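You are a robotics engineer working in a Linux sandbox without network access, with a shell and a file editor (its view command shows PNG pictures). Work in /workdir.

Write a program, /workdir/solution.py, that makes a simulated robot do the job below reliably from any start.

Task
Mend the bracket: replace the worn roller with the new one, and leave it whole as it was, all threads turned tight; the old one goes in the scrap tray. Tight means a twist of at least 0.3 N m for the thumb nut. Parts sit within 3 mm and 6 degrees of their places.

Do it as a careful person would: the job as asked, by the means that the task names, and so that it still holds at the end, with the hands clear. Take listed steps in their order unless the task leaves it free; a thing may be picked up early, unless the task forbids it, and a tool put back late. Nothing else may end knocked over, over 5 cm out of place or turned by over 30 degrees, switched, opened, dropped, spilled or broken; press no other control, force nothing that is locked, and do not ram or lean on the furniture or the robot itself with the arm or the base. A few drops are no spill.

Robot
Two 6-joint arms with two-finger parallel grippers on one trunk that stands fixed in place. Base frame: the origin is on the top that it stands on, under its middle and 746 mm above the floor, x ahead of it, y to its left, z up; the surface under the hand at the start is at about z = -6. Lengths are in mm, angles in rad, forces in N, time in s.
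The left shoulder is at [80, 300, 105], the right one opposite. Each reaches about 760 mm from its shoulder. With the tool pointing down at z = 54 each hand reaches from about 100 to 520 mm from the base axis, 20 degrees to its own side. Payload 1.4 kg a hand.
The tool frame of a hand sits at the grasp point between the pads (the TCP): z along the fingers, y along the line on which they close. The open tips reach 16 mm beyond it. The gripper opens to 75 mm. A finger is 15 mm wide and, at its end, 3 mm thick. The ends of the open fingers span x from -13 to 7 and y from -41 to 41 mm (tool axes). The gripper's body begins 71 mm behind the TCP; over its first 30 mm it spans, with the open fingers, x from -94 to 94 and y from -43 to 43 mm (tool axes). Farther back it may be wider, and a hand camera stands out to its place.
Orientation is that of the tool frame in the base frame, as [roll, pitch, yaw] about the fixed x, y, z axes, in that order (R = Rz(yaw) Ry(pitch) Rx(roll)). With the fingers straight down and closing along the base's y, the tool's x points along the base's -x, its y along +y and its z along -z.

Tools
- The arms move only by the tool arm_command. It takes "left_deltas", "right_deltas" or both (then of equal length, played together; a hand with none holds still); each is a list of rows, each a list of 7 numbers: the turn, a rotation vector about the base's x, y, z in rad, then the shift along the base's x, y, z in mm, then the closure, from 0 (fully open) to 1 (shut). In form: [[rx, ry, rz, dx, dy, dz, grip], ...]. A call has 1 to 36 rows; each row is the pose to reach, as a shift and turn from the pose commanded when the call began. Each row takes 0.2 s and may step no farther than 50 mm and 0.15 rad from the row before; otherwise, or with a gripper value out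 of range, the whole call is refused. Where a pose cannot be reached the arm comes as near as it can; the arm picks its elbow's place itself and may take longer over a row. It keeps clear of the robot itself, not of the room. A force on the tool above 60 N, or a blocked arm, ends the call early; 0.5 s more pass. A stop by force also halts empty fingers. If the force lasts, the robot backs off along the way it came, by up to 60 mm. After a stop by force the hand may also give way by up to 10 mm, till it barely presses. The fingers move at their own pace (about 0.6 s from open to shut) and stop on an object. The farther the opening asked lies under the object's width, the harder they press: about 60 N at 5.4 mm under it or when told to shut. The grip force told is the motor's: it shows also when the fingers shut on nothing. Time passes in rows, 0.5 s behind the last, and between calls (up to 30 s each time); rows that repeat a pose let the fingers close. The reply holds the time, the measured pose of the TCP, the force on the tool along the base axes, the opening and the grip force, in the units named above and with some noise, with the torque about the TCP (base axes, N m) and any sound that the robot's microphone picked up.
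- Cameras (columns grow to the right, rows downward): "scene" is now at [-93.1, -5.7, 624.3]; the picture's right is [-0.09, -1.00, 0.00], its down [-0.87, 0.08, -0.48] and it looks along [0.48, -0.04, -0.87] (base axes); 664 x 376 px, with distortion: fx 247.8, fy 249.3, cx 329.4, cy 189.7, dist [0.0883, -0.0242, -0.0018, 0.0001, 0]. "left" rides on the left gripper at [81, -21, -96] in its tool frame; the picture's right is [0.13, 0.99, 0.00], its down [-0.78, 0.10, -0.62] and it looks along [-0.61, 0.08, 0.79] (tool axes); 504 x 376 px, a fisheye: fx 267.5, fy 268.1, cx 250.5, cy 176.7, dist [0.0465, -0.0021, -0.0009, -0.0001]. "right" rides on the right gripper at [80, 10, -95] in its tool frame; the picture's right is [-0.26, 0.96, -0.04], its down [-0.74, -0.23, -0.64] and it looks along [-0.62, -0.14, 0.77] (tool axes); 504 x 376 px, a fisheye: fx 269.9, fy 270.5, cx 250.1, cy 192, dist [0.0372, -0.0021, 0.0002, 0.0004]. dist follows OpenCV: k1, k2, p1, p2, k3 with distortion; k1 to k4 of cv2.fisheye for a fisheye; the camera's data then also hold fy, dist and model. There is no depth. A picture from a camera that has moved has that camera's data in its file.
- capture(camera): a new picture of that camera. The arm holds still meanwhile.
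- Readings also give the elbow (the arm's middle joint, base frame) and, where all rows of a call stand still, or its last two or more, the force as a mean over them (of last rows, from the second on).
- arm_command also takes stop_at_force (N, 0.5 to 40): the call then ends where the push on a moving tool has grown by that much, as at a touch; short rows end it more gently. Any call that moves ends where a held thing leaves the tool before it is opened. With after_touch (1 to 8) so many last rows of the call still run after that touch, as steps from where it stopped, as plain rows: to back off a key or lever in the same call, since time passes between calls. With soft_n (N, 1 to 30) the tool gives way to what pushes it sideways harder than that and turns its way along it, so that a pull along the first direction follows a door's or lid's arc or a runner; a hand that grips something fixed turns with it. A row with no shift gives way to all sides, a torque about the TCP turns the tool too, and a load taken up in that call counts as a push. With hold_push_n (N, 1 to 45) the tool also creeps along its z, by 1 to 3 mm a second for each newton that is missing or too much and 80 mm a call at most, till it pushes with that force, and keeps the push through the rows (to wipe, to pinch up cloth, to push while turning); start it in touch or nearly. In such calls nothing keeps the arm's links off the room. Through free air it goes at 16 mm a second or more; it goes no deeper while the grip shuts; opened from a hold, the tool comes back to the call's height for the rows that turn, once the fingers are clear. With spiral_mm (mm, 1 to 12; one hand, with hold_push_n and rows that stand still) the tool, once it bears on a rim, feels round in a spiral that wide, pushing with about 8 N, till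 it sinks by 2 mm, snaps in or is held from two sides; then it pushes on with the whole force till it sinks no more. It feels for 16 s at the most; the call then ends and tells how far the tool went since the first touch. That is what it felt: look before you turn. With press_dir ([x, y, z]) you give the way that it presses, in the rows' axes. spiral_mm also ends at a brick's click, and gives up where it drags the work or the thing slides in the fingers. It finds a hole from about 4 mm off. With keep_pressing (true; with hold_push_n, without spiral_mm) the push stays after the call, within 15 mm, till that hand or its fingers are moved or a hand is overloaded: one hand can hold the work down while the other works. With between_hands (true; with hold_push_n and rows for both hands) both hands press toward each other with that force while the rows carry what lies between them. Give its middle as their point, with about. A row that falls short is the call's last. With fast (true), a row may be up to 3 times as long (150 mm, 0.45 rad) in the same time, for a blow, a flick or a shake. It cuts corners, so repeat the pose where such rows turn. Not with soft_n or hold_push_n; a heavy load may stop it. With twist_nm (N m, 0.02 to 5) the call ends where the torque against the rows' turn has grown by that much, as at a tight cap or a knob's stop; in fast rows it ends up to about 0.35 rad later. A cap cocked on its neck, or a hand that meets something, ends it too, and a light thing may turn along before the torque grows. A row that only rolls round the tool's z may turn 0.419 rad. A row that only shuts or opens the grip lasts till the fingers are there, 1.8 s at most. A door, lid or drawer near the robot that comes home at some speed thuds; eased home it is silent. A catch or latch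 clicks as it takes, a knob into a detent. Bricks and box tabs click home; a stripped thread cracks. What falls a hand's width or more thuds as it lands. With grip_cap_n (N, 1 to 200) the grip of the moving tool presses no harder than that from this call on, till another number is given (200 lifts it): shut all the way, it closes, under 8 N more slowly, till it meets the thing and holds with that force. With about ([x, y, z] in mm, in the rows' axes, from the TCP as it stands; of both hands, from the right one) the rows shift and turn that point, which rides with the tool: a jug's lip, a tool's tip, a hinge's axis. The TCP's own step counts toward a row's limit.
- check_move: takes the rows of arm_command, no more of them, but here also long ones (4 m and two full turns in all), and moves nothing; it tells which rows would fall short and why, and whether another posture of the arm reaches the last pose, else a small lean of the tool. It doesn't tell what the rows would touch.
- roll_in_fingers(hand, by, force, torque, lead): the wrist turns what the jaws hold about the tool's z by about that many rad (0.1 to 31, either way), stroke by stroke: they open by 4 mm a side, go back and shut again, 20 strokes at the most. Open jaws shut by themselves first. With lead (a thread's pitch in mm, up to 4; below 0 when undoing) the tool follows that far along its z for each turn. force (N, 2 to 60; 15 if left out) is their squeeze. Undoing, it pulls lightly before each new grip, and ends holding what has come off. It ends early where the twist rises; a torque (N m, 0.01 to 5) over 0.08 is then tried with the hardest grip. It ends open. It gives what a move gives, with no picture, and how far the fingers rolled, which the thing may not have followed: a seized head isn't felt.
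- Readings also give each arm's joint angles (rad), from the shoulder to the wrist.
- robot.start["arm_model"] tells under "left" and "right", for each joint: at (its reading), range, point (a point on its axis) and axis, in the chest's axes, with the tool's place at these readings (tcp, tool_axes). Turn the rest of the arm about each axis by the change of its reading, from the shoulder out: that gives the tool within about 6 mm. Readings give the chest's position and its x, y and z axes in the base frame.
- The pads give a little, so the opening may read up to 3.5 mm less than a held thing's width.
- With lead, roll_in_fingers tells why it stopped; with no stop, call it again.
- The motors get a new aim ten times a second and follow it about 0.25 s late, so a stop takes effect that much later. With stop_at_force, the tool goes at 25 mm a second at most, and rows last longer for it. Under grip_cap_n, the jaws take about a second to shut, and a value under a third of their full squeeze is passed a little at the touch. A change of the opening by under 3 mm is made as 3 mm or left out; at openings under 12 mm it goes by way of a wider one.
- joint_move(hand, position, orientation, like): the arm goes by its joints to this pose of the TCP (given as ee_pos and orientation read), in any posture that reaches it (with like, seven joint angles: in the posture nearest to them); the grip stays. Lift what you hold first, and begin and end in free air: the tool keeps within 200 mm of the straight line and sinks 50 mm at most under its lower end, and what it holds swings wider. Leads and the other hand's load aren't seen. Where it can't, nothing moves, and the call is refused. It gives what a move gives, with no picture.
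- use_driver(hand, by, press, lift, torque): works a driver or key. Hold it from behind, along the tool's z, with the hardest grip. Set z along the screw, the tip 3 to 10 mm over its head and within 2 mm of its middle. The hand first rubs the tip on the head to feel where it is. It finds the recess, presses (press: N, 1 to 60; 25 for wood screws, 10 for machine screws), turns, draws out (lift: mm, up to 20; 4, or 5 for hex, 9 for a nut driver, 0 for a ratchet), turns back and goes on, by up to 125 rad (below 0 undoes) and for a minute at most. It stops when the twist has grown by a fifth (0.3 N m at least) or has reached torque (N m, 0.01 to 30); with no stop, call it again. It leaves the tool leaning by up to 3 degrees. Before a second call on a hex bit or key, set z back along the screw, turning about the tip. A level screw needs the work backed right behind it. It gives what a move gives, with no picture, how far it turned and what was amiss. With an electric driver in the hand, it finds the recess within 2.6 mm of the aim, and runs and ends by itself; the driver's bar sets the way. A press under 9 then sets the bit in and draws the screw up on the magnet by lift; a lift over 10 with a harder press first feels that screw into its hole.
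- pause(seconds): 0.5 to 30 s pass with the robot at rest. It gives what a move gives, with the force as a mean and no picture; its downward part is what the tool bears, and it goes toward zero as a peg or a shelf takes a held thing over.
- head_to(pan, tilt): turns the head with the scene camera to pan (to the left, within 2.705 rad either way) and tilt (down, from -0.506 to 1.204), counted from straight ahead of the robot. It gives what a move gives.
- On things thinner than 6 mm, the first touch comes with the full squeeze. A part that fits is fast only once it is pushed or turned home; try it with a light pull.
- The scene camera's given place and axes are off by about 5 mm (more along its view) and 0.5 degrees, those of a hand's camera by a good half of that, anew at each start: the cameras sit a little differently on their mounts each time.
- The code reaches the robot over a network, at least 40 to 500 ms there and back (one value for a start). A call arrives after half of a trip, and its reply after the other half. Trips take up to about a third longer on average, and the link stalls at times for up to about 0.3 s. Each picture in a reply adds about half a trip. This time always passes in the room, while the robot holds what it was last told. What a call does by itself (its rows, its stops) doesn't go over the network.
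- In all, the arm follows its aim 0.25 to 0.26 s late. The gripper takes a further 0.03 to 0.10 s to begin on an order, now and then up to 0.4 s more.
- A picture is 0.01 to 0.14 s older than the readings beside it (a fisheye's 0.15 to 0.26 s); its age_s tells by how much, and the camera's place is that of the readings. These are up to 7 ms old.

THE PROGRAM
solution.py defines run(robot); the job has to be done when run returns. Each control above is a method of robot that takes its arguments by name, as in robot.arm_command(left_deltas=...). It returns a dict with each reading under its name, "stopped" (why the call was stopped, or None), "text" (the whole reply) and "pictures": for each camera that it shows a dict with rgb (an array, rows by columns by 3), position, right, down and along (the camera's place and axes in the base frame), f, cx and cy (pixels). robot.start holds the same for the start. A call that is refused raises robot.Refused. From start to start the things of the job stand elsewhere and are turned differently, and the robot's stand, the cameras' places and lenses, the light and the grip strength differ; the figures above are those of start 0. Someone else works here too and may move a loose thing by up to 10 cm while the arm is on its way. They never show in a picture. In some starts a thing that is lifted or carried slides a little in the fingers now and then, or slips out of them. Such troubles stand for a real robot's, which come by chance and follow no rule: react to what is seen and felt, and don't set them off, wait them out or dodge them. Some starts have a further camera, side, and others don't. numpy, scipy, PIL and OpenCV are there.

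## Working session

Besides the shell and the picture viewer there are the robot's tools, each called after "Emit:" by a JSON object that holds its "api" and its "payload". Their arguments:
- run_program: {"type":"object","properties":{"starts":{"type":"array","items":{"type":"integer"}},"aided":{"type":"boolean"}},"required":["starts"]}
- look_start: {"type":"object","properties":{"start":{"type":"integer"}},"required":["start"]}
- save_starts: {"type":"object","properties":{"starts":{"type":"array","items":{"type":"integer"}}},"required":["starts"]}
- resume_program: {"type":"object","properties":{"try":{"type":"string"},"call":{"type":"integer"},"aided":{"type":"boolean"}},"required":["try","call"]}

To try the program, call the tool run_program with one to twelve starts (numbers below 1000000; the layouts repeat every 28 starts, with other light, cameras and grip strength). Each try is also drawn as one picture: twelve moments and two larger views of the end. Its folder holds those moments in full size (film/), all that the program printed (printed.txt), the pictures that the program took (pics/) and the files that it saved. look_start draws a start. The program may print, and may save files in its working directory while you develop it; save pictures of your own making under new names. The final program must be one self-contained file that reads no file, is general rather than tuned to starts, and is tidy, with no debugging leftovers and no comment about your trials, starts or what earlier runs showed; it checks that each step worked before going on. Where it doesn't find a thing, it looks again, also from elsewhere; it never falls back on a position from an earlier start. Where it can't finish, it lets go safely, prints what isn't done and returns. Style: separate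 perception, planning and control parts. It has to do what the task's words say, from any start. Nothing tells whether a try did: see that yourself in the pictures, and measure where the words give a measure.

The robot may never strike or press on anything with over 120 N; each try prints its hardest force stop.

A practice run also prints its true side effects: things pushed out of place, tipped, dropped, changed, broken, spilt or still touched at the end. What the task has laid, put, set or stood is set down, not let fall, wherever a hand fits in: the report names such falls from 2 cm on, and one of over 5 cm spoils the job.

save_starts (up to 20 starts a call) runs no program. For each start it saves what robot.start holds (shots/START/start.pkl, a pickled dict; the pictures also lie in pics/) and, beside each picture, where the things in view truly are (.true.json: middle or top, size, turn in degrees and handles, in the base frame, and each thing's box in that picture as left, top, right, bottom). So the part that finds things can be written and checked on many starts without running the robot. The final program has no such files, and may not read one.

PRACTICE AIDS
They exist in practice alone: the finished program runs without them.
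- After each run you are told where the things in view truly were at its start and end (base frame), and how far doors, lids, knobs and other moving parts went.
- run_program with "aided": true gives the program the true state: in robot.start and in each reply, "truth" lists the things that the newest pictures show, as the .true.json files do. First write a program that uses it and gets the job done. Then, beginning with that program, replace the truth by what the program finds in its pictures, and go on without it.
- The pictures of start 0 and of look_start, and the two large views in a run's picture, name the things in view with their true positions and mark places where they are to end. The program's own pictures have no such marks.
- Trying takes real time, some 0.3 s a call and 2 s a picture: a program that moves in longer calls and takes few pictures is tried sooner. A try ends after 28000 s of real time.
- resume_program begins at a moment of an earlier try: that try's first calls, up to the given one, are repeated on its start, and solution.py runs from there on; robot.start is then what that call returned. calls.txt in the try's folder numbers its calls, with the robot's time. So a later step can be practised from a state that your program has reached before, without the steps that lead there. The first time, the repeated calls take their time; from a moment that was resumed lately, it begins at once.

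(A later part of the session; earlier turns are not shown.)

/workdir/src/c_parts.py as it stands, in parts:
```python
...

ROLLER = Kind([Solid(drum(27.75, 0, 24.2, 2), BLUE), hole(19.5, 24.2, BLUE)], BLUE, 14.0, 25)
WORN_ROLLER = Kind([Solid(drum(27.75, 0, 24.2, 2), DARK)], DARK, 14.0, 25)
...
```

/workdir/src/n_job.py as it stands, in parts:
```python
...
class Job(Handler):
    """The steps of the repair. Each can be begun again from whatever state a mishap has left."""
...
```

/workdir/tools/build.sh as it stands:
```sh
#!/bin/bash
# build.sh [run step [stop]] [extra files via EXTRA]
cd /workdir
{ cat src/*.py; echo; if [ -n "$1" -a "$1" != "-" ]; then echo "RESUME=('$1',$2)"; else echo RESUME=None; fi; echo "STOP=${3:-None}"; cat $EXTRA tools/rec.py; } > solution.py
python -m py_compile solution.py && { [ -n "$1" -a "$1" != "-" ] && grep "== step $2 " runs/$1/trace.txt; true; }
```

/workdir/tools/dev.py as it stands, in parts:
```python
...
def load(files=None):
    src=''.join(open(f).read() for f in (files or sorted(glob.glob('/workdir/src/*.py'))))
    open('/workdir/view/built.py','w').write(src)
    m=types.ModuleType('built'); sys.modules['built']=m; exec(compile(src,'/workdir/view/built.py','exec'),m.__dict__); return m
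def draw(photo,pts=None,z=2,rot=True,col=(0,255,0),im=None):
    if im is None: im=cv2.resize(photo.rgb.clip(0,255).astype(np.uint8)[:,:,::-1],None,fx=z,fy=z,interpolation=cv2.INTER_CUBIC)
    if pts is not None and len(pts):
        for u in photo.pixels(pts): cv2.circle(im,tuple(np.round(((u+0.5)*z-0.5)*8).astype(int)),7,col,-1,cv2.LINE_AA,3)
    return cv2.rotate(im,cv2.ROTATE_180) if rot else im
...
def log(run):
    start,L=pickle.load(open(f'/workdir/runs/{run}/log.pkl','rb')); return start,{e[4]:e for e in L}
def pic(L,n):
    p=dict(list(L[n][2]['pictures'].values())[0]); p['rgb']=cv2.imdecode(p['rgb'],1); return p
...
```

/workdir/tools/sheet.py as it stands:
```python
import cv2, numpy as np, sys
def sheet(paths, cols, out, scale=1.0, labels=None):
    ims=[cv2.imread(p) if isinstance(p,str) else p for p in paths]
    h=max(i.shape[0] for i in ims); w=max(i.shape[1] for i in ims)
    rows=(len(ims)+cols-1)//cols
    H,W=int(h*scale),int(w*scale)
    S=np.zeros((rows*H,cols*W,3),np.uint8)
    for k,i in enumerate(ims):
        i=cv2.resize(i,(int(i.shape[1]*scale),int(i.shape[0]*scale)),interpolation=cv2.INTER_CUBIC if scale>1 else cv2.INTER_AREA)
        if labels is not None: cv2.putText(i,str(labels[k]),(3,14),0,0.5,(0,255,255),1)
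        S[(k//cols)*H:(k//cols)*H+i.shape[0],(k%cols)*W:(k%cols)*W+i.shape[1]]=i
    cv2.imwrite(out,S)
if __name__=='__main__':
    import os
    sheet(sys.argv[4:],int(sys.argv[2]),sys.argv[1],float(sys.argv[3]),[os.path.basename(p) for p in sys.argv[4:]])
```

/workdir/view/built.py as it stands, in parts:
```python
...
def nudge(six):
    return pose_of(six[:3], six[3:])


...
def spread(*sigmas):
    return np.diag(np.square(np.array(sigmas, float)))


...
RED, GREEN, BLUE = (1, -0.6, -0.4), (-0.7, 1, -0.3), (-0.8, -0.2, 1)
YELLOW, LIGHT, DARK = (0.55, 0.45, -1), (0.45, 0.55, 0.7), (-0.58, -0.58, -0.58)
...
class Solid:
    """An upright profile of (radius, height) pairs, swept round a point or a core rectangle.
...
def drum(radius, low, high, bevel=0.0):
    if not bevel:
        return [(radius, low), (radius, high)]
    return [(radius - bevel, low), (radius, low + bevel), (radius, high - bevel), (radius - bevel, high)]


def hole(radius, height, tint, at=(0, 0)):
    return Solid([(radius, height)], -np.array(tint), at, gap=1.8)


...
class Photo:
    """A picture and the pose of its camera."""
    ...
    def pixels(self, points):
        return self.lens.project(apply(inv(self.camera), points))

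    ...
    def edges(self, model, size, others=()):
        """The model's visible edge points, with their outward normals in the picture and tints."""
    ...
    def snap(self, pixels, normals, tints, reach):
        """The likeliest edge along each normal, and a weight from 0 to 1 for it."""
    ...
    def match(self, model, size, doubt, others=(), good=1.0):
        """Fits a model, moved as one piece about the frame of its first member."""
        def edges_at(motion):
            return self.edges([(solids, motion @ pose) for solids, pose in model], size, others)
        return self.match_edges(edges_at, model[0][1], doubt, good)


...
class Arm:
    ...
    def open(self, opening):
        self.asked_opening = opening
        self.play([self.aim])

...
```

```bash
cd /workdir; cat > tools/tr.sh <<'EOF'
#!/bin/bash
# tr.sh run from to : compact trace between call numbers
awk -v a=${2:-0} -v b=${3:-99999} '{n=($1=="#")?$2:$1; if (n+0>0) cur=n+0; if ((cur>=a&&cur<=b)) print}' /workdir/runs/$1/trace.txt | sed -E 's/ +/ /g; s/\[ /[/g; s/ \]/]/g; s/ play//; s/<(attempt|remove|install)//g; s/_m<//; s/look_at_bracket<look_at_bracket/bracket/; s/ err \[[^]]*\]/'"${ERR:+&}"'/' | cut -c1-${W:-190}
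EOF
chmod +x tools/tr.sh; tools/tr.sh 011_start19 374 425 | head -80;  grep -n "new roller" runs/009_start19/trace.txt | head
```

```text
 374 [travel<lay_aside<fetch] r tips [-156.8 -167. 149.9] F [-0.4 -0.6 -0.7] Tz 0.01 o 51.6 part [-156.7 -167. 135.8]
 376 [move<set_down<lay_aside] r tips [-157.2 -168.5 34.2] F [-0.3 0.8 0.] Tz 0.0 o 51.6 part [-157.1 -168.4 20.1]
 377 match [gauge<set_down] n=49 q=0.92 [0.3 0. 0.2 0.1 -0.1 -0.]
 377 gauge True r tips [-157.2 -168.1 34.4] F [-0.3 0.8 0.] Tz 0.0 o 51.6 part [-157.4 -168. 20.4]
 378 [move<set_down<lay_aside] r tips [-156.7 -167.7 22.2] F [-0.1 -0.2 0.2] Tz -0.01 o 51.6 part [-157. -167.6 8.2]
 379 [move<set_down<lay_aside] r tips [-156.6 -168.3 13.7] F [-0.5 0.1 2.3] Tz -0.02 o 51.6 part [-156.8 -168.2 -0.2]
 380 [move<set_down<lay_aside] r tips [-156.7 -168.5 13.8] F [0.3 0.3 1.5] Tz 0.01 o 51.6 part [-157. -168.4 -0.1]
 381 [open<release<set_down] r tips [-156.8 -168.4 13.1] F [0.5 -0.1 -0.6] Tz -0.01 o 67.7
 382 [move<set_down<lay_aside] r tips [-155. -167.8 56.6] F [-0.3 -1.7 -0.8] Tz 0.0 o 67.7
 383 match [fit<spot] n=66 q=0.92 [-0.4 -0.4 1.1 -0. -0. 0.]
 383 spot worn roller True [131.9 -7. 0.9]
 384 [move<travel<make_way] r tips [-155.9 -167.1 135.1] F [-0.2 -1.3 -0.8] Tz -0.04 o 67.7
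 385 [travel<make_way<pick_up] r tips [182.5 -71.9 179.] F [0.9 0.1 0.3] Tz -0.03 o 74.6
 387 [travel<pick_up<fetch] l tips [-156.1 -168.5 91.2] F [-0.5 -0.3 0.1] Tz -0.04 o 74.9
 388 match [fit<spot] n=66 q=1.00 [0.5 1.1 0.5 -0. -0. -0.]
 388 spot worn roller True [131. -6.2 1.4]
 389 [move<pick_up<fetch] l tips [-156.5 -168.5 36.9] F [0.4 0.2 0.3] Tz -0.01 o 74.9
 390 match [fit<spot] n=66 q=0.97 [0.2 0.6 -0.1 -0. -0. -0.]
 390 spot worn roller True [130.4 -5.9 1.4]
 391 [move<pick_up<fetch] l tips [-157. -168.7 36.3] F [0. 0.3 0.7] Tz -0.02 o 70.1
 392 [move<pick_up<fetch] l tips [-157.6 -169.1 19.] F [-0.2 -0.5 1.2] Tz 0.01 o 70.1
 393 [settle<pick_up<fetch] l tips [-156.9 -168.6 16.9] F [-0.2 -1.9 0.2] Tz 0.01 o 70.1
 394 [settle<pick_up<fetch] l tips [-158. -169.2 15.8] F [-0.6 1.1 0.2] Tz 0.04 o 70.1
 395 [shut<grip<pick_up] l tips [-159.1 -169.3 14.4] F [-0.4 1.3 0.3] Tz 0.01 o 51.8
 396 [move<pick_up<fetch] l tips [-158.5 -169.7 31.9] F [-0.1 0.6 -1.2] Tz -0.02 o 51.8 part [-157.2 -169.7 18.9]
 397 [travel<scrap] l tips [-338.5 270.5 148.6] F [-1.1 0.1 -1.6] Tz 0.01 o 51.8 part [-337.3 274.3 136.2]
 399 [travel<scrap] l tips [-442.6 56.7 177.5] F [0.1 0.8 -0.1] Tz 0.0 o 51.8 part [-442.3 58. 164.5]
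 401 [travel<scrap] l tips [-345.4 270.9 148.7] F [-4.2 1. -1.9] Tz 0.0 o 51.8 part [-344.1 274.7 136.3]
 403 [move<scrap] l tips [-328.5 264.9 147.7] F [-4. 1.4 -3.] Tz -0.01 o 51.8 part [-327.2 268.6 135.2]
 404 [move<set_down<scrap] l tips [-331.1 253.7 32.] F [-3.4 0.3 -1.7] Tz -0.05 o 51.8 part [-330.7 254.9 19.]
 405 match [gauge<set_down] n=48 q=0.89 [-0.4 -0.1 0.3 0.3 0.9 0.]
 405 gauge True l tips [-331.7 254.4 32.] F [-3.4 0.3 -1.7] Tz -0.05 o 51.8 part [-331.3 255.4 19.2]
 406 [move<set_down<scrap] l tips [-332. 254.7 19.3] F [1.1 -0.2 -1.1] Tz -0.01 o 51.8 part [-331.6 255.7 6.4]
 407 [settle<set_down<scrap] l tips [-332.8 254.1 20.9] F [0.1 0.9 -0.2] Tz -0.01 o 51.8 part [-332.4 255.1 8.]
 408 [settle<set_down<scrap] l tips [-331.8 254.7 24.9] F [-3.7 1.4 -2.1] Tz 0.01 o 51.8 part [-331.3 255.8 12.]
 409 [move<set_down<scrap] l tips [-332.3 255.6 15.2] F [1.1 1. 0.3] Tz 0.01 o 51.8 part [-331.9 256.7 2.3]
 410 [move<set_down<scrap] l tips [-332.2 255.8 16.6] F [-1.3 0.1 -0.6] Tz 0.01 o 51.8 part [-331.8 256.9 3.7]
 411 [open<release<set_down] l tips [-331.9 256.1 16.6] F [0.2 -0.7 -0.5] Tz 0.0 o 67.7
 412 [move<set_down<scrap] l tips [-332.4 257.9 69.9] F [1.4 -0.9 0.1] Tz 0.02 o 67.7
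== step 9 fit the new roller call 412 t 678.1 size 0.9421 bracket [316.75 -119.02 -78.3]
 413 [move<travel<make_way] l tips [-327. 272.4 140.8] F [-3.2 1.5 -2.3] Tz 0.01 o 67.7
 414 [travel<make_way<pick_up] l tips [-442.2 56. 185.1] F [1.2 0.9 -0.7] Tz 0.02 o 74.9
 416 [travel<pick_up<fetch] r tips [261.6 45. 89.1] F [0.8 -0.4 1.1] Tz -0.01 o 74.6
 417 match [fit<spot] n=134 q=0.49 [0.2 3.6 -0.5 -0. 0. -0.]
 417 match [fit<spot] n=134 q=0.49 [-0.4 0.8 -0.4 -0. 0. -0.]
 417 match [fit<spot] n=134 q=0.23 [10.1 -0.5 1.2 0. -0. 0.]
 417 match [fit<spot] n=134 q=0.08 [-3.1 -1.9 -0.3 -0. 0. -0.]
 417 match [fit<spot] n=76 q=0.07 [-13.2 13. -0.5 -0. -0. -0.]
 417 match [fit<spot] n=85 q=0.13 [2.8 -3.7 -0.5 0. 0. -0.]
 417 spot new roller False 
 418 match [fit<spot] n=134 q=0.09 [9. -7.4 0.1 0. 0. -0.]
 418 match [fit<spot] n=134 q=0.13 [-4.4 11.6 -0.6 -0. -0. 0.]
 418 match [fit<spot] n=73 q=0.37 [-19.6 0.4 0.9 -0. -0. -0.]
 418 spot new roller False 
 419 match [fit<spot] n=134 q=0.07 [-5.8 18.8 0.8 -0. -0. 0.]
 419 match [fit<spot] n=77 q=0.21 [7.8 8.3 -0.6 -0. 0. 0.]
 419 match [fit<spot] n=134 q=0.15 [32.4 -11.1 -2.8 0. 0. -0.]
 419 spot new roller False 
 420 [move<travel<look_around] r tips [260.4 44.6 139.5] F [-0.2 -1. 0.] Tz 0.01 o 74.6
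 421 [travel<look_around<search] r tips [-58.2 -181.8 200.5] F [-0.7 0.3 0.] Tz 0.0 o 74.6
 422 match [fit<spot] n=134 q=0.10 [-2. 0.2 0.2 -0. -0. -0.]
 422 match [fit<spot] n=134 q=0.37 [-20.4 16.8 1.5 -0. -0. 0.]
 422 match [fit<spot] n=134 q=0.34 [11.2 -24.4 1.2 0. 0. 0.]
 422 match [fit<spot] n=134 q=0.07 [6.1 8.2 0.3 -0. -0. 0.]
 422 spot new roller False 
 423 [travel<look_around<search] r tips [89.3 -84.1 198.9] F [0.5 0.5 1.1] Tz 0.0 o 74.6
 424 match [fit<spot] n=134 q=0.78 [0.6 -16.8 1. -0. 0. -0.]
 424 match [fit<spot] n=69 q=0.20 [1.3 -0. 0.1 0. -0. 0.]
 424 match [fit<spot] n=134 q=0.35 [-17. 18.3 0.9 -0. -0. 0.]
 424 match [fit<spot] n=134 q=0.15 [3. -16.8 -0.2 0. 0. -0.]
 424 spot new roller True [402.9 -350.6 1.]
22: 22 spot new roller False 
26: 22 spot new roller True [ 408.1 -351.5    0.3]
331:Not done: take off the retaining ring; put the worn roller in the scrap tray; fit the new roller; fit the retaining ring; fit the spacer; fit the axle brace; fit the idler arm; fit the bush; fit the bush; fit the thumb nut; fit the thumb nut; take the hands clear
```

```bash
cd /workdir; cat > tools/show.py <<'EOF'
"show.py run n[:k][f] ... : picture n with the k-th match's points; f = full frame"
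import sys; sys.path.insert(0,'/workdir/tools')
from dev import *
m=load(); ims=[]; labels=[]
for a in sys.argv[1:]:
    if '_start' in a: start,L=log(a); V=pickle.load(open(f'/workdir/runs/{a}/views.pkl','rb')); continue
    full=a.endswith('f'); n,_,k=a.rstrip('f').partition(':'); n=int(n); vs=[v for v in V if v['n']==n]
    if not vs: ims.append(draw(m.Photo(pic(L,n),np.eye(4)),z=1,rot=L[n][1]['camera'] in('left','right'))); labels.append(a); continue
    v=vs[int(k or 0)]; ph=m.Photo(pic(L,n),v['camera']); rot=ph.lens.fisheye
    if full or not len(v['pts']): ims.append(draw(ph,v['pts'],z=1,rot=rot)); labels.append(a); continue
    ph.rgb=255*(ph.rgb/255)**0.7
    u=ph.pixels(v['pts']); c=(u.min(0)+u.max(0))/2; z=float(np.clip(min(420/(np.ptp(u[:,0])+1),310/(np.ptp(u[:,1])+1)),1,6))
    for pts in (None,v['pts']):
        im=draw(ph,pts,z=z,rot=False); im=cv2.getRectSubPix(im,(504,376),tuple(map(float,c*z)))
        ims.append(cv2.rotate(im,cv2.ROTATE_180) if rot else im); labels.append(a)
sheet(ims,2 if len(ims)<=4 else 4,'/workdir/view/a.png',1.0 if len(ims)<=4 else 0.7,labels)
EOF
python tools/show.py 011_start19 417:1 424:0
```

```text
(no output)
```

View /workdir/view/a.png

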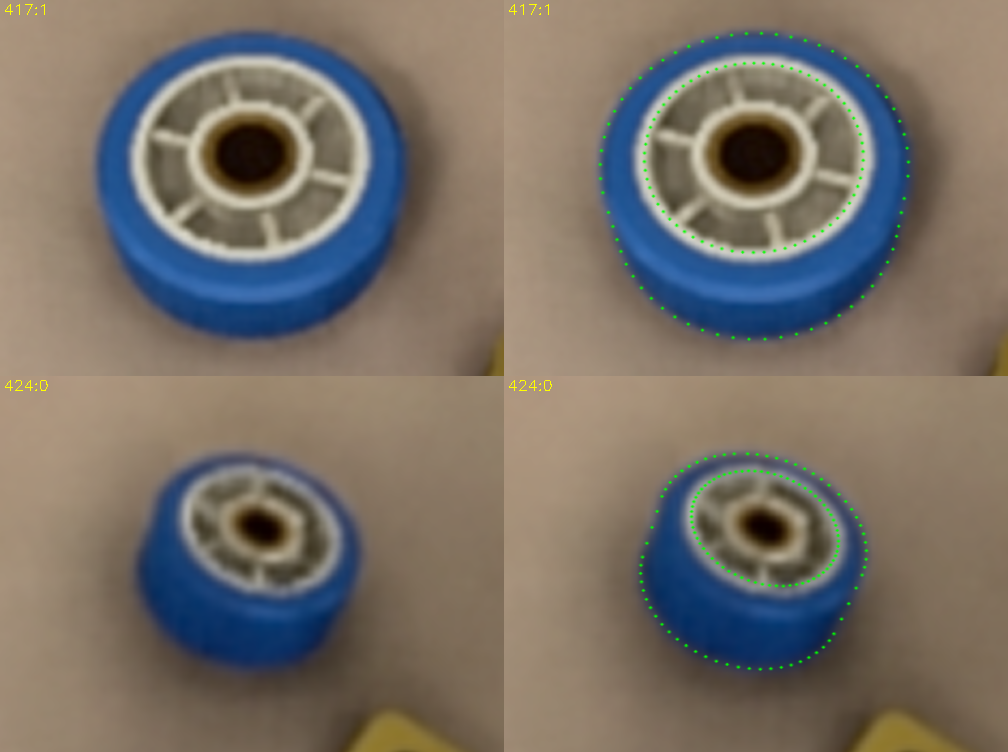

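```bash
cd /workdir; cat > /tmp/t1.py <<'EOF'
import sys; sys.path.insert(0,'/workdir/tools')
from dev import *
m=load()
globals().update({k:v for k,v in m.__dict__.items() if not k.startswith('__')})
run='011_start19'; start,L=log(run); V=pickle.load(open(f'/workdir/runs/{run}/views.pkl','rb'))
for n,k in ((417,1),(424,0)):
  v=[v for v in V if v['n']==n][k]; ph=Photo(pic(L,n),v['camera'])
  for r,rb in ((20.6,6.0),(21,6.3),(21.3,6.6),(21.6,6.9)):
    for h in (23,23.6,24.2):
        S=[Solid(drum(27.75, 0, 24.2, 2), BLUE), hole(r,h, BLUE)]
        a=ph.match([(S,v['pose'])],v['size'],spread(2,2,1,.002,.002,1e-4),good=0)
        b=ph.match([(S+[hole(rb,24.2,LIGHT)],v['pose'])],v['size'],spread(2,2,1,.002,.002,1e-4),good=0)
        pts,nr,ti=ph.edges([(S+[hole(rb,24.2,LIGHT)],v['pose']@nudge(a.offset))],v['size']); u=ph.pixels(pts); f,t=ph.snap(u,nr,ti,2); d=((f-u)*nr).sum(1)
        print(n,r,rb,h,round(a.quality,2),round(b.quality,2),a.offset[:3],np.array([np.median(d[:66]),np.median(d[66:a.count]),d[66:a.count].std(),np.median(d[a.count:])]))
EOF
python /tmp/t1.py
```

```text
417 20.6 6.0 23 1.0 0.81 [-0.09 -0.04 -0.21] [0.01  nan  nan 0.  ]
417 20.6 6.0 23.6 1.0 0.81 [-0.09 -0.04 -0.21] [0.01  nan  nan 0.  ]
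417 20.6 6.0 24.2 1.0 0.9 [0.4  0.22 0.88] [-0.22  0.57  0.1   0.  ]
417 21 6.3 23 1.0 0.8 [-0.09 -0.04 -0.21] [0.01  nan  nan 0.  ]
417 21 6.3 23.6 1.0 0.8 [-0.09 -0.04 -0.21] [0.01  nan  nan 0.  ]
417 21 6.3 24.2 1.0 0.9 [0.17 0.14 0.49] [-0.12  0.16  0.07  0.  ]
417 21.3 6.6 23 1.0 0.77 [-0.09 -0.04 -0.21] [0.01  nan  nan 0.  ]
417 21.3 6.6 23.6 1.0 0.77 [-0.09 -0.04 -0.21] [0.01  nan  nan 0.  ]
417 21.3 6.6 24.2 1.0 0.87 [-0.23 -0.07 -0.37] [ 0.05 -0.04  0.08  0.  ]
417 21.6 6.9 23 1.0 0.79 [-0.09 -0.04 -0.21] [0.01  nan  nan 0.91]
417 21.6 6.9 23.6 1.0 0.79 [-0.09 -0.04 -0.21] [0.01  nan  nan 0.91]
417 21.6 6.9 24.2 1.0 0.89 [-0.62 -0.28 -1.23] [ 0.2  -0.28  0.1   0.  ]
424 20.6 6.0 23 1.0 1.0 [-0.02 -0.22 -0.01] [0.03  nan  nan 0.63]
424 20.6 6.0 23.6 1.0 1.0 [ 0.    0.25 -0.17] [-0.14  0.18  0.21  0.49]
424 20.6 6.0 24.2 1.0 1.0 [-0.    0.15 -0.65] [-0.2   0.17  0.28  0.57]
424 21 6.3 23 1.0 1.0 [-0.02 -0.22 -0.01] [0.03  nan  nan 0.43]
424 21 6.3 23.6 1.0 1.0 [-0.08 -0.47 -0.95] [-0.11 -0.01  0.18  0.37]
424 21 6.3 24.2 1.0 1.0 [-0.08 -0.5  -1.39] [-0.14 -0.02  0.23  0.39]
424 21.3 6.6 23 1.0 1.0 [-0.02 -0.22 -0.01] [0.03  nan  nan 0.24]
424 21.3 6.6 23.6 1.0 1.0 [-0.14 -1.06 -1.5 ] [-0.07 -0.17  0.18  0.21]
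424 21.3 6.6 24.2 1.0 1.0 [-0.14 -1.05 -1.87] [-0.11 -0.19  0.25  0.26]
424 21.6 6.9 23 1.0 1.0 [-0.02 -0.22 -0.01] [0.03  nan  nan 0.03]
424 21.6 6.9 23.6 1.0 1.0 [-0.16 -1.32 -1.61] [-0.02 -0.35  0.23  0.05]
424 21.6 6.9 24.2 1.0 1.0 [-0.16 -1.21 -1.77] [-0.07 -0.38  0.34  0.07]
numpy/_core/fromnumeric.py:3860: RuntimeWarning: Mean of empty slice.
  return _methods._mean(a, axis=axis, dtype=dtype,
numpy/_core/_methods.py:144: RuntimeWarning: invalid value encountered in scalar divide
  ret = ret.dtype.type(ret / rcount)
numpy/_core/_methods.py:222: RuntimeWarning: Degrees of freedom <= 0 for slice
  ret = _var(a, axis=axis, dtype=dtype, out=out, ddof=ddof,
numpy/_core/_methods.py:180: RuntimeWarning: invalid value encountered in divide
  arrmean = um.true_divide(arrmean, div, out=arrmean,
numpy/_core/_methods.py:214: RuntimeWarning: invalid value encountered in scalar divide
  ret = ret.dtype.type(ret / rcount)
```

```bash
cd /workdir; sed -i 's/hole(19.5, 24.2, BLUE)/hole(21.2, 24.2, BLUE)/' src/c_parts.py; cat > tools/onetry.py <<'EOF'
ATTEMPTS=2
def _gu(s,undone): print('Not done',undone[0])
Job.give_up=_gu
EOF
EXTRA=tools/onetry.py tools/build.sh 011_start19 9
```

```text
== step 9 fit the new roller call 412 t 678.1 size 0.9421 bracket [ 316.75 -119.02  -78.3 ]
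```

Emit:
{"api": "resume_program", "payload": {"try": "011_start19", "call": 412}}

```text
start 19: the program ran to its end; ended at 852 s after 130 calls; force stops 0; side effects: none; picture: runs/012_start19/film.png
truly, at the start (base frame, mm): bracket plate middle [320.0, -123.0, 48.0], turned -80.0 degrees; new roller middle [404.0, -357.0, 8.0], turned -69.0 degrees; roller middle [336.0, -211.0, 31.0], turned -80.0 degrees; nylon spacer middle [304.0, -34.0, 56.0], turned -80.0 degrees; axle brace middle [320.0, -123.0, 71.0], turned -80.0 degrees; idler arm middle [311.0, -74.0, 88.0], turned -80.0 degrees; damping bush middle [336.0, -211.0, 83.0], turned -80.0 degrees; retaining ring middle [304.0, -34.0, 46.0], turned -80.0 degrees; retaining ring middle [336.0, -211.0, 46.0], turned -80.0 degrees; thumb nut middle [304.0, -34.0, 97.0], turned -80.0 degrees; thumb nut middle [336.0, -211.0, 97.0], turned -80.0 degrees; worn roller middle [304.0, -34.0, 31.0], turned -80.0 degrees; scrap top [483.0, 239.0, 1.0], turned -99.0 degrees; scrap tray middle [483.0, 239.0, 10.0], turned -99.0 degrees; leaflet middle [662.0, -284.0, 126.0], turned -84.0 degrees
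truly, at the end (base frame, mm): bracket plate middle [320.0, -123.0, 48.0], turned -79.0 degrees; new roller middle [303.0, -35.0, 31.0], turned -12.0 degrees; roller middle [336.0, -211.0, 31.0], turned -79.0 degrees; nylon spacer middle [303.0, -35.0, 56.0], turned -89.0 degrees; nylon spacer middle [336.0, -211.0, 56.0], turned -79.0 degrees; axle brace middle [320.0, -123.0, 71.0], turned -79.0 degrees; idler arm middle [321.0, -420.0, 13.0], turned -129.0 degrees; damping bush middle [295.0, -372.0, 1.0], turned 138.0 degrees; damping bush middle [235.0, -372.0, 1.0], turned -146.0 degrees; retaining ring middle [303.0, -35.0, 46.0], turned 105.0 degrees; retaining ring middle [336.0, -211.0, 46.0], turned -79.0 degrees; thumb nut middle [305.0, -323.0, 6.0], turned -25.0 degrees; thumb nut middle [247.0, -324.0, 6.0], turned 17.0 degrees; worn roller middle [495.0, 237.0, 12.0], turned 18.0 degrees; scrap top [483.0, 239.0, 1.0], turned -99.0 degrees; scrap tray middle [483.0, 239.0, 10.0], turned -99.0 degrees
While trying to fit the axle brace: the bracket isn't where it was
While trying to fit the axle brace: the bracket isn't where it was
Not done fit the axle brace
['== step 12 fit the axle brace call 512 t 811.6 size 0.9421 b']
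real 167 cpu 10
```

```bash
cd /workdir; tools/tr.sh 012_start19 424 545 | grep -v "pick_up\|spot"
```

```text
 426 [travel<hover<line_up] r tips [-94. -1.1 135.6] F [-0.6 1.7 0.2] Tz -0.02 o 51.8 part [-94.3 -0.5 121.5]
 427 match [bracket] n=322 q=0.97 [0.3 0.2 -0.4 0. -0. -0.]
 427 match [gauge<line_up] n=125 q=1.00 [-0.3 -0. 0. 0.1 0.4 0.]
 427 gauge True r tips [-94.4 -1.5 136.] F [-0.6 1.7 0.2] Tz -0.02 o 51.8 part [-94.6 -1.2 121.8]
 428 [move<line_up] r tips [-94.6 -0.5 127.8] F [1.2 -0.2 0.4] Tz 0.02 o 51.8 part [-94.7 -0.2 113.6]
 429 match [bracket] n=322 q=0.98 [0.1 0.4 -0.3 -0. -0. 0.]
 429 match [gauge<line_up] n=125 q=1.00 [-0.1 0. 0. 0. 0.1 0.]
 429 gauge True r tips [-94.9 -0.9 128.3] F [1.2 -0.2 0.4] Tz 0.02 o 51.8 part [-95. -0.6 114.2]
 430 [move<line_up] r tips [-94.2 -1.2 122.4] F [0.9 -0.2 -0.9] Tz -0.01 o 51.8 part [-94.3 -0.9 108.2]
 431 [settle<line_up] r tips [-95.6 -0.8 126.2] F [-1.1 -1.6 -2.] Tz 0.04 o 51.8 part [-95.8 -0.5 112.1]
 432 [settle<line_up] r tips [-95. -0.4 126.5] F [-0.9 -1.6 -0.1] Tz 0.05 o 51.8 part [-95.1 -0.1 112.3]
 433 [move<lower_to<slide_down] r tips [-94.6 0.2 117.] F [0.4 -0.4 -0.3] Tz 0.02 o 51.8 part [-94.7 0.4 102.8]
 434 [move<lower_to<slide_down] r tips [-94.3 0. 84.4] F [0.6 0.2 -0.7] Tz 0.0 o 51.8 part [-94.4 0.3 70.2]
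 435 [move<lower_to<slide_down] r tips [-95.3 0.4 76.8] F [0. -1.2 -0.7] Tz 0.01 o 51.8 part [-95.4 0.7 62.7]
 436 [move<lower_to<slide_down] r tips [-95. 0.3 47.1] F [0. -0.5 -0.1] Tz 0.0 o 51.8 part [-95.2 0.6 32.9]
 437 [move<lower_to<slide_down] r tips [-94.8 0.3 38.7] F [-0.1 -0.3 -0.9] Tz -0.01 o 51.8 part [-95. 0.6 24.6]
 438 [move<lower_to<slide_down] r tips [-94.7 0.4 37.9] F [-0.1 0.5 0.3] Tz 0.01 o 51.8 part [-94.9 0.7 23.8]
 439 [open<release] r tips [-95.3 0.7 37.2] F [1.1 -0.7 0.6] Tz 0.01 o 67.9
 440 [move<travel<hover] r tips [-95.8 -0.1 138.3] F [0.9 0.8 0.9] Tz 0.03 o 67.9
 441 [travel<hover<look_at_post] r tips [-94.6 -0.6 138.2] F [-1.1 -1.2 -0.5] Tz 0.01 o 74.9
 442 match [bracket] n=344 q=0.97 [0.2 -0.1 -0.4 -0. -0. -0.1]
 442 match [height_over_seat<look_at_post] n=131 q=0.95 [-0.4 0.2 0.4 0.1 0.1 -0.]
== step 10 fit the retaining ring call 442 t 718.1 size 0.9420 bracket [317. -119.54 -78.38]
 453 [travel<hover<line_up] r tips [-94.6 0.4 128.9] F [1.7 1.2 0.7] Tz 0.0 o 26.2 part [-93.8 0.4 123.3]
 454 match [bracket] n=242 q=0.96 [-0.7 0.1 0.1 -0. -0.1 0.1]
 454 match [gauge<line_up] n=34 q=1.00 [0.4 -0.2 -0.3 -0. -0.3 -0.]
 454 gauge True r tips [-93.7 0.2 129.2] F [1.7 1.2 0.7] Tz 0.0 o 26.2 part [-93.1 0.4 123.5]
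 455 [move<line_up] r tips [-95. 0.1 120.7] F [0.3 0.9 0.4] Tz 0.02 o 26.2 part [-94.4 0.2 115.]
 456 match [bracket] n=241 q=0.96 [-0.1 -0.2 0.1 -0.1 -0.1 0.1]
 456 match [gauge<line_up] n=34 q=1.00 [0.1 -0.1 -0.2 -0. -0.1 -0.]
 456 gauge True r tips [-94.8 0.3 121.4] F [0.3 0.9 0.4] Tz 0.02 o 26.2 part [-94.2 0.5 115.6]
 457 [move<line_up] r tips [-94.2 -0.6 114.9] F [1. 1. 0.7] Tz -0.02 o 26.2 part [-93.6 -0.4 109.2]
 458 [settle<line_up] r tips [-95.5 0.5 120.3] F [-0.4 -1. -0.8] Tz 0.01 o 26.2 part [-95. 0.7 114.5]
 459 [settle<line_up] r tips [-95.5 0. 118.2] F [1. 0. 0.7] Tz 0.06 o 26.2 part [-94.9 0.2 112.4]
 460 [move<lower_to<slide_down] r tips [-95.6 -0.6 109.4] F [0.3 -0.1 1.2] Tz 0.0 o 26.2 part [-95.1 -0.4 103.6]
 461 [move<lower_to<slide_down] r tips [-96.6 -1. 75.7] F [0.7 1.4 0.8] Tz -0.02 o 26.2 part [-96. -0.8 70.]
 462 [move<lower_to<slide_down] r tips [-96.3 -0.3 68.] F [-0.1 0.3 -0.3] Tz 0.0 o 26.2 part [-95.7 -0.1 62.2]
 463 [move<lower_to<slide_down] r tips [-95.3 -0.5 60.1] F [0.6 -0.1 0.7] Tz -0.02 o 26.2 part [-94.8 -0.3 54.3]
 464 [move<lower_to<slide_down] r tips [-95.8 -0.1 58.8] F [0. -0.3 -0.4] Tz 0.03 o 26.2 part [-95.3 0.1 53.]
 465 [press_on_ring] r tips [-96.3 -0.9 53.2] F [0.8 0.2 2.6] Tz 0.0 o 26.2 part [-95.7 -0.7 47.4]
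 466 [press_on_ring] r tips [-96.8 -0.9 52.9] F [-0.5 -1.3 4.] Tz 0.0 o 26.2 part [-96.2 -0.8 47.1]
 467 [press_on_ring] r tips [-97.7 -1.4 52.8] F [1.9 1.3 8.6] Tz -0.01 o 26.2 part [-97.1 -1.3 47.1]
 468 [press_on_ring] r tips [-97.6 -1.5 52.3] F [1.3 0. 11.5] Tz 0.0 o 26.2 part [-97. -1.3 46.6]
 469 [press_on_ring] r tips [-97.9 -2. 52.] F [-0.5 -0.1 14.1] Tz 0.02 o 26.2 part [-97.4 -1.8 46.2]
 470 [press_on_ring] r tips [-98. -1.9 51.9] F [0.8 0.4 16.7] Tz -0.01 o 26.2 part [-97.5 -1.8 46.1]
 # 471 arm_command ['heard: snap']
 471 [press_on_ring] r tips [-97.8 -1.9 50.9] F [-0.6 1. 18.6] Tz 0.0 o 26.2 part [-97.2 -1.8 45.1]
 472 [press_on_ring] r tips [-97.4 -1.6 50.6] F [-0.7 0.3 22.3] Tz -0.01 o 26.2 part [-96.9 -1.5 44.8]
 473 [press_on_ring] r tips [-97.5 -1.8 50.4] F [-0.2 -2. 22.7] Tz -0.01 o 26.2 part [-96.9 -1.7 44.6]
 474 [press_on_ring] r tips [-97. -1.7 49.6] F [-0.6 -0.8 27.4] Tz 0.04 o 26.2 part [-96.4 -1.6 43.8]
 475 [press_on_ring] r tips [-96.7 -3.7 46.3] F [-0.4 -1.7 28.5] Tz 0.04 o 26.2 part [-96.1 -3.7 40.6]
 476 [press_on_ring] r tips [-96.6 -4.2 44.6] F [-0.3 -1.9 29.6] Tz -0.04 o 25.9 part [-96. -4.2 38.8]
 477 [press_on_ring] r tips [-96.7 -4.3 44.4] F [-0.8 -1.3 32.8] Tz -0.01 o 25.9 part [-96.1 -4.3 38.6]
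 478 [press_on_ring] r tips [-96.3 -4.3 44.1] F [-0.3 -1.7 34.6] Tz -0.02 o 25.9 part [-95.7 -4.2 38.3]
 479 [press_on_ring] r tips [-96.6 -4.2 44.1] F [-1.6 -1.9 38.3] Tz -0.02 o 25.9 part [-96. -4.2 38.3]
 480 [ease_off<press_on_ring] r tips [-95.3 -0.9 52.5] F [0.2 0.9 -2.9] Tz -0.03 o 25.9 part [-94.8 -0.7 46.8]
 481 [open<release] r tips [-95.6 -0.5 54.6] F [0.5 0. 0.2] Tz 0.03 o 40.8
 482 [move<travel<hover] r tips [-96. -1. 135.7] F [1.1 1. -0.1] Tz -0.04 o 40.8
 483 [travel<hover<look_at_post] r tips [-95.3 -0.3 136.9] F [-0.5 0.1 0.7] Tz -0.02 o 74.9
 484 match [bracket] n=242 q=0.96 [0.7 -0.4 0. -0.1 -0.1 -0.]
 484 match [height_over_seat<look_at_post] n=48 q=0.90 [-0.1 -0.1 -1. 0. -0. -0.]
== step 11 fit the spacer call 484 t 767.8 size 0.9419 bracket [317.36 -118.39 -78.33]
 494 [travel<hover<line_up] r tips [-96.6 -0.9 129.3] F [-0.7 -0.2 0.2] Tz -0.02 o 19.7 part [-96.4 -0.5 123.2]
 495 match [bracket] n=594 q=0.96 [-0. -0.6 0. -0. -0. -0.1]
 495 match [gauge<line_up] n=22 q=0.98 [0.1 -0.1 -0.4 0. -0.2 -0.]
 495 gauge True r tips [-96.5 -0.5 129.7] F [-0.7 -0.2 0.2] Tz -0.02 o 19.7 part [-96.4 -0.1 123.5]
 496 [move<line_up] r tips [-96. -0.9 120.7] F [1.6 1. -0.1] Tz 0.0 o 19.7 part [-95.9 -0.6 114.5]
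 497 match [bracket] n=590 q=0.95 [0.2 -0.1 -0.2 -0. -0. -0.]
 497 match [gauge<line_up] n=22 q=0.97 [0.1 -0. -0.1 0. -1. 0.]
 497 gauge True r tips [-96.3 -0.8 121.1] F [1.6 1. -0.1] Tz 0.0 o 19.7 part [-96.1 -0.5 114.9]
 498 [move<line_up] r tips [-95.6 -1.2 116.5] F [1.2 0.9 1.] Tz 0.02 o 19.7 part [-95.4 -0.9 110.3]
 499 [settle<line_up] r tips [-95. -1.3 116.7] F [-0.9 -0.7 -1.8] Tz 0.01 o 19.7 part [-94.8 -1. 110.5]
 500 [settle<line_up] r tips [-96. 0.7 121.4] F [-0.6 0.3 0.1] Tz 0.01 o 19.7 part [-95.9 1. 115.1]
 501 [settle<line_up] r tips [-95.1 -0.1 117.5] F [0.3 -0.2 0.2] Tz -0.01 o 19.7 part [-95. 0.3 111.2]
 502 [move<lower_to<slide_down] r tips [-95.3 0. 109.3] F [0.7 0.6 0.2] Tz 0.03 o 19.7 part [-95.2 0.4 103.1]
 503 [move<lower_to<slide_down] r tips [-94.7 -0.8 77.6] F [0.6 0.6 0.3] Tz 0.0 o 19.7 part [-94.6 -0.5 71.3]
 504 [move<lower_to<slide_down] r tips [-95.9 0.3 74.8] F [0.5 0.5 4.] Tz 0.0 o 19.7 part [-95.8 0.7 68.5]
 505 [wiggle<slide_down] r tips [-95.8 0.2 74.9] F [0.6 -0.6 2.] Tz 0.01 o 19.4 part [-95.7 0.6 68.6]
 506 [wiggle<slide_down] r tips [-94.3 -0.9 69.1] F [-0.8 -1.4 0.8] Tz 0.03 o 19.4 part [-94.2 -0.6 62.9]
 507 [move<lower_to<slide_down] r tips [-94.5 -1.1 62.3] F [-1.6 -1.4 -0.8] Tz 0.01 o 19.4 part [-94.3 -0.7 56.1]
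 508 [move<lower_to<slide_down] r tips [-94. -0.2 62.4] F [0.2 -0.3 0.6] Tz 0.01 o 19.4 part [-93.9 0.2 56.2]
 509 [open<release] r tips [-94.1 -0.6 60.8] F [-0.2 0.4 0.2] Tz 0.01 o 34.6
 510 [move<travel<hover] r tips [-93.8 -1. 136.7] F [1. 1.5 0.4] Tz 0.01 o 34.6
 511 [travel<hover<look_at_post] r tips [-95.2 -0.2 135.9] F [0.4 0.3 -0.2] Tz -0.02 o 74.4
 512 match [bracket] n=525 q=0.93 [0. -0. 0. 0. -0. 0.1]
 512 match [height_over_seat<look_at_post] n=36 q=0.86 [0.3 -0. -0.2 -0. 0. 0.]
== step 12 fit the axle brace call 512 t 811.6 size 0.9421 bracket [316.91 -118.32 -78.35]
 523 [travel<hover<line_up] r tips [-1.2 -1.3 122.8] F [-0.4 -0.8 -1.6] Tz -0.03 o 27.8 part [-96.2 -1.3 119. 93.8 -1.3 118.7]
 524 match [bracket] n=131 q=0.85 [1.5 0.2 -0.2 -0. -0.1 -0.1]
 524 match [gauge<line_up] n=74 q=0.96 [0.5 -0. 0.2 0. 0.2 0.1]
 524 gauge True r tips [-2.5 -1.9 123.2] F [-0.4 -0.8 -1.6] Tz -0.03 o 27.8 part [-97.2 -2.1 119.9 92.8 -1.7 118.8]
 525 [move<line_up] r tips [-0.7 -0.7 115.] F [0.7 0.6 -2.] Tz -0.03 o 27.8 part [-95.5 -0.8 111.6 94.5 -0.7 110.8]
 526 match [bracket] n=129 q=0.85 [0.8 0. -0.2 -0. -0.1 -0.1]
 526 match [gauge<line_up] n=74 q=0.96 [0.5 -0. 0.2 0.1 0.1 0.]
 526 gauge True r tips [-1.5 -0.9 115.3] F [0.7 0.6 -2.] Tz -0.03 o 27.8 part [-96. -1.1 112.1 94. -0.8 110.8]
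 527 [move<line_up] r tips [-0.7 -0.4 113.6] F [0. 0.8 1.5] Tz 0.04 o 27.8 part [-95.2 -0.6 110.1 94.8 -0.3 109.5]
 528 [settle<line_up] r tips [-0.9 -0.7 113.5] F [-0.6 -0.1 -0.9] Tz 0.02 o 27.8 part [-95.4 -1. 109.9 94.6 -0.5 109.7]
 529 [settle<line_up] r tips [-0.9 -0.3 115.] F [-0.4 0.1 -2.2] Tz 0.01 o 27.8 part [-95.4 -0.1 111.6 94.6 -0.5 111.]
 530 [settle<line_up] r tips [-0.7 -0.5 115.2] F [-1.1 -0.1 -3.2] Tz 0.0 o 27.8 part [-95.2 -0.5 111.5 94.8 -0.6 111.5]
 531 [settle<line_up] r tips [-0.7 -0.5 115.2] F [-0.7 -0.4 -1.7] Tz 0.03 o 27.8 part [-95.2 -0.5 111.5 94.8 -0.6 111.5]
 532 [settle<line_up] r tips [-1.4 0.2 116.] F [1.2 0.7 -1.6] Tz 0.0 o 27.8 part [-95.9 0. 112.2 94.1 0.2 112.2]
 533 [move<lower_to<slide_down] r tips [-0.1 0.3 108.3] F [1.3 1.7 0.3] Tz -0.02 o 27.8 part [-94.6 0.4 104.1 95.4 0.2 105.]
 534 [move<lower_to<slide_down] r tips [0.3 0.7 82.3] F [0.7 -1.1 -1.7] Tz -0.04 o 27.8 part [-94.1 0.9 78.1 95.8 0.5 79.]
 535 [move<lower_to<slide_down] r tips [-0.1 0.6 73.6] F [0.1 0.6 -1.7] Tz 0.05 o 27.8 part [-94.5 0.7 69.4 95.5 0.3 70.3]
 536 [move<lower_to<slide_down] r tips [-0.3 0.6 73.5] F [0.6 -0.2 0.2] Tz 0.01 o 27.8 part [-94.7 0.8 69.3 95.3 0.4 70.2]
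 537 [open<release] r tips [-0.3 1.5 72.8] F [-0.2 -0.5 0.2] Tz 0.01 o 41.8
 538 [move<travel<hover] r tips [0.4 1.5 138.9] F [-0.3 0.2 -0.5] Tz 0.0 o 41.8
 539 [travel<hover<look_at_post] r tips [0.3 -0.2 140.6] F [0.5 -0.8 -1.5] Tz -0.03 o 74.9
 540 match [bracket] n=426 q=0.54 [-0.3 -0.6 -0.2 -0.1 -0. -0.]
 540 match [bracket] n=426 q=0.54 [-0.4 -0.6 -0.2 -0.1 -0.1 -0.]
 540 match [bracket] n=426 q=0.54 [-0.4 -0.6 -0.2 -0.1 -0.1 -0.]
While trying to fit the axle brace: the bracket isn't where it was
 541 [travel<hover<look_at_post] r tips [0.3 -0.2 140.6] F [-0.3 0.6 0.2] Tz 0.03 o 74.9
 542 match [bracket] n=425 q=0.53 [-0.3 -0.6 -0.2 -0.1 -0. -0.]
 542 match [bracket] n=426 q=0.53 [-0.3 -0.6 -0.2 -0.1 -0.1 -0.]
 542 match [bracket] n=426 q=0.53 [-0.3 -0.6 -0.2 -0.1 -0.1 -0.]
While trying to fit the axle brace: the bracket isn't where it was
Not done fit the axle brace
```

```bash
cd /workdir; python tools/show.py 012_start19 540:0f 524:0f 484:0f 495:0f
```

```text
(no output)
```

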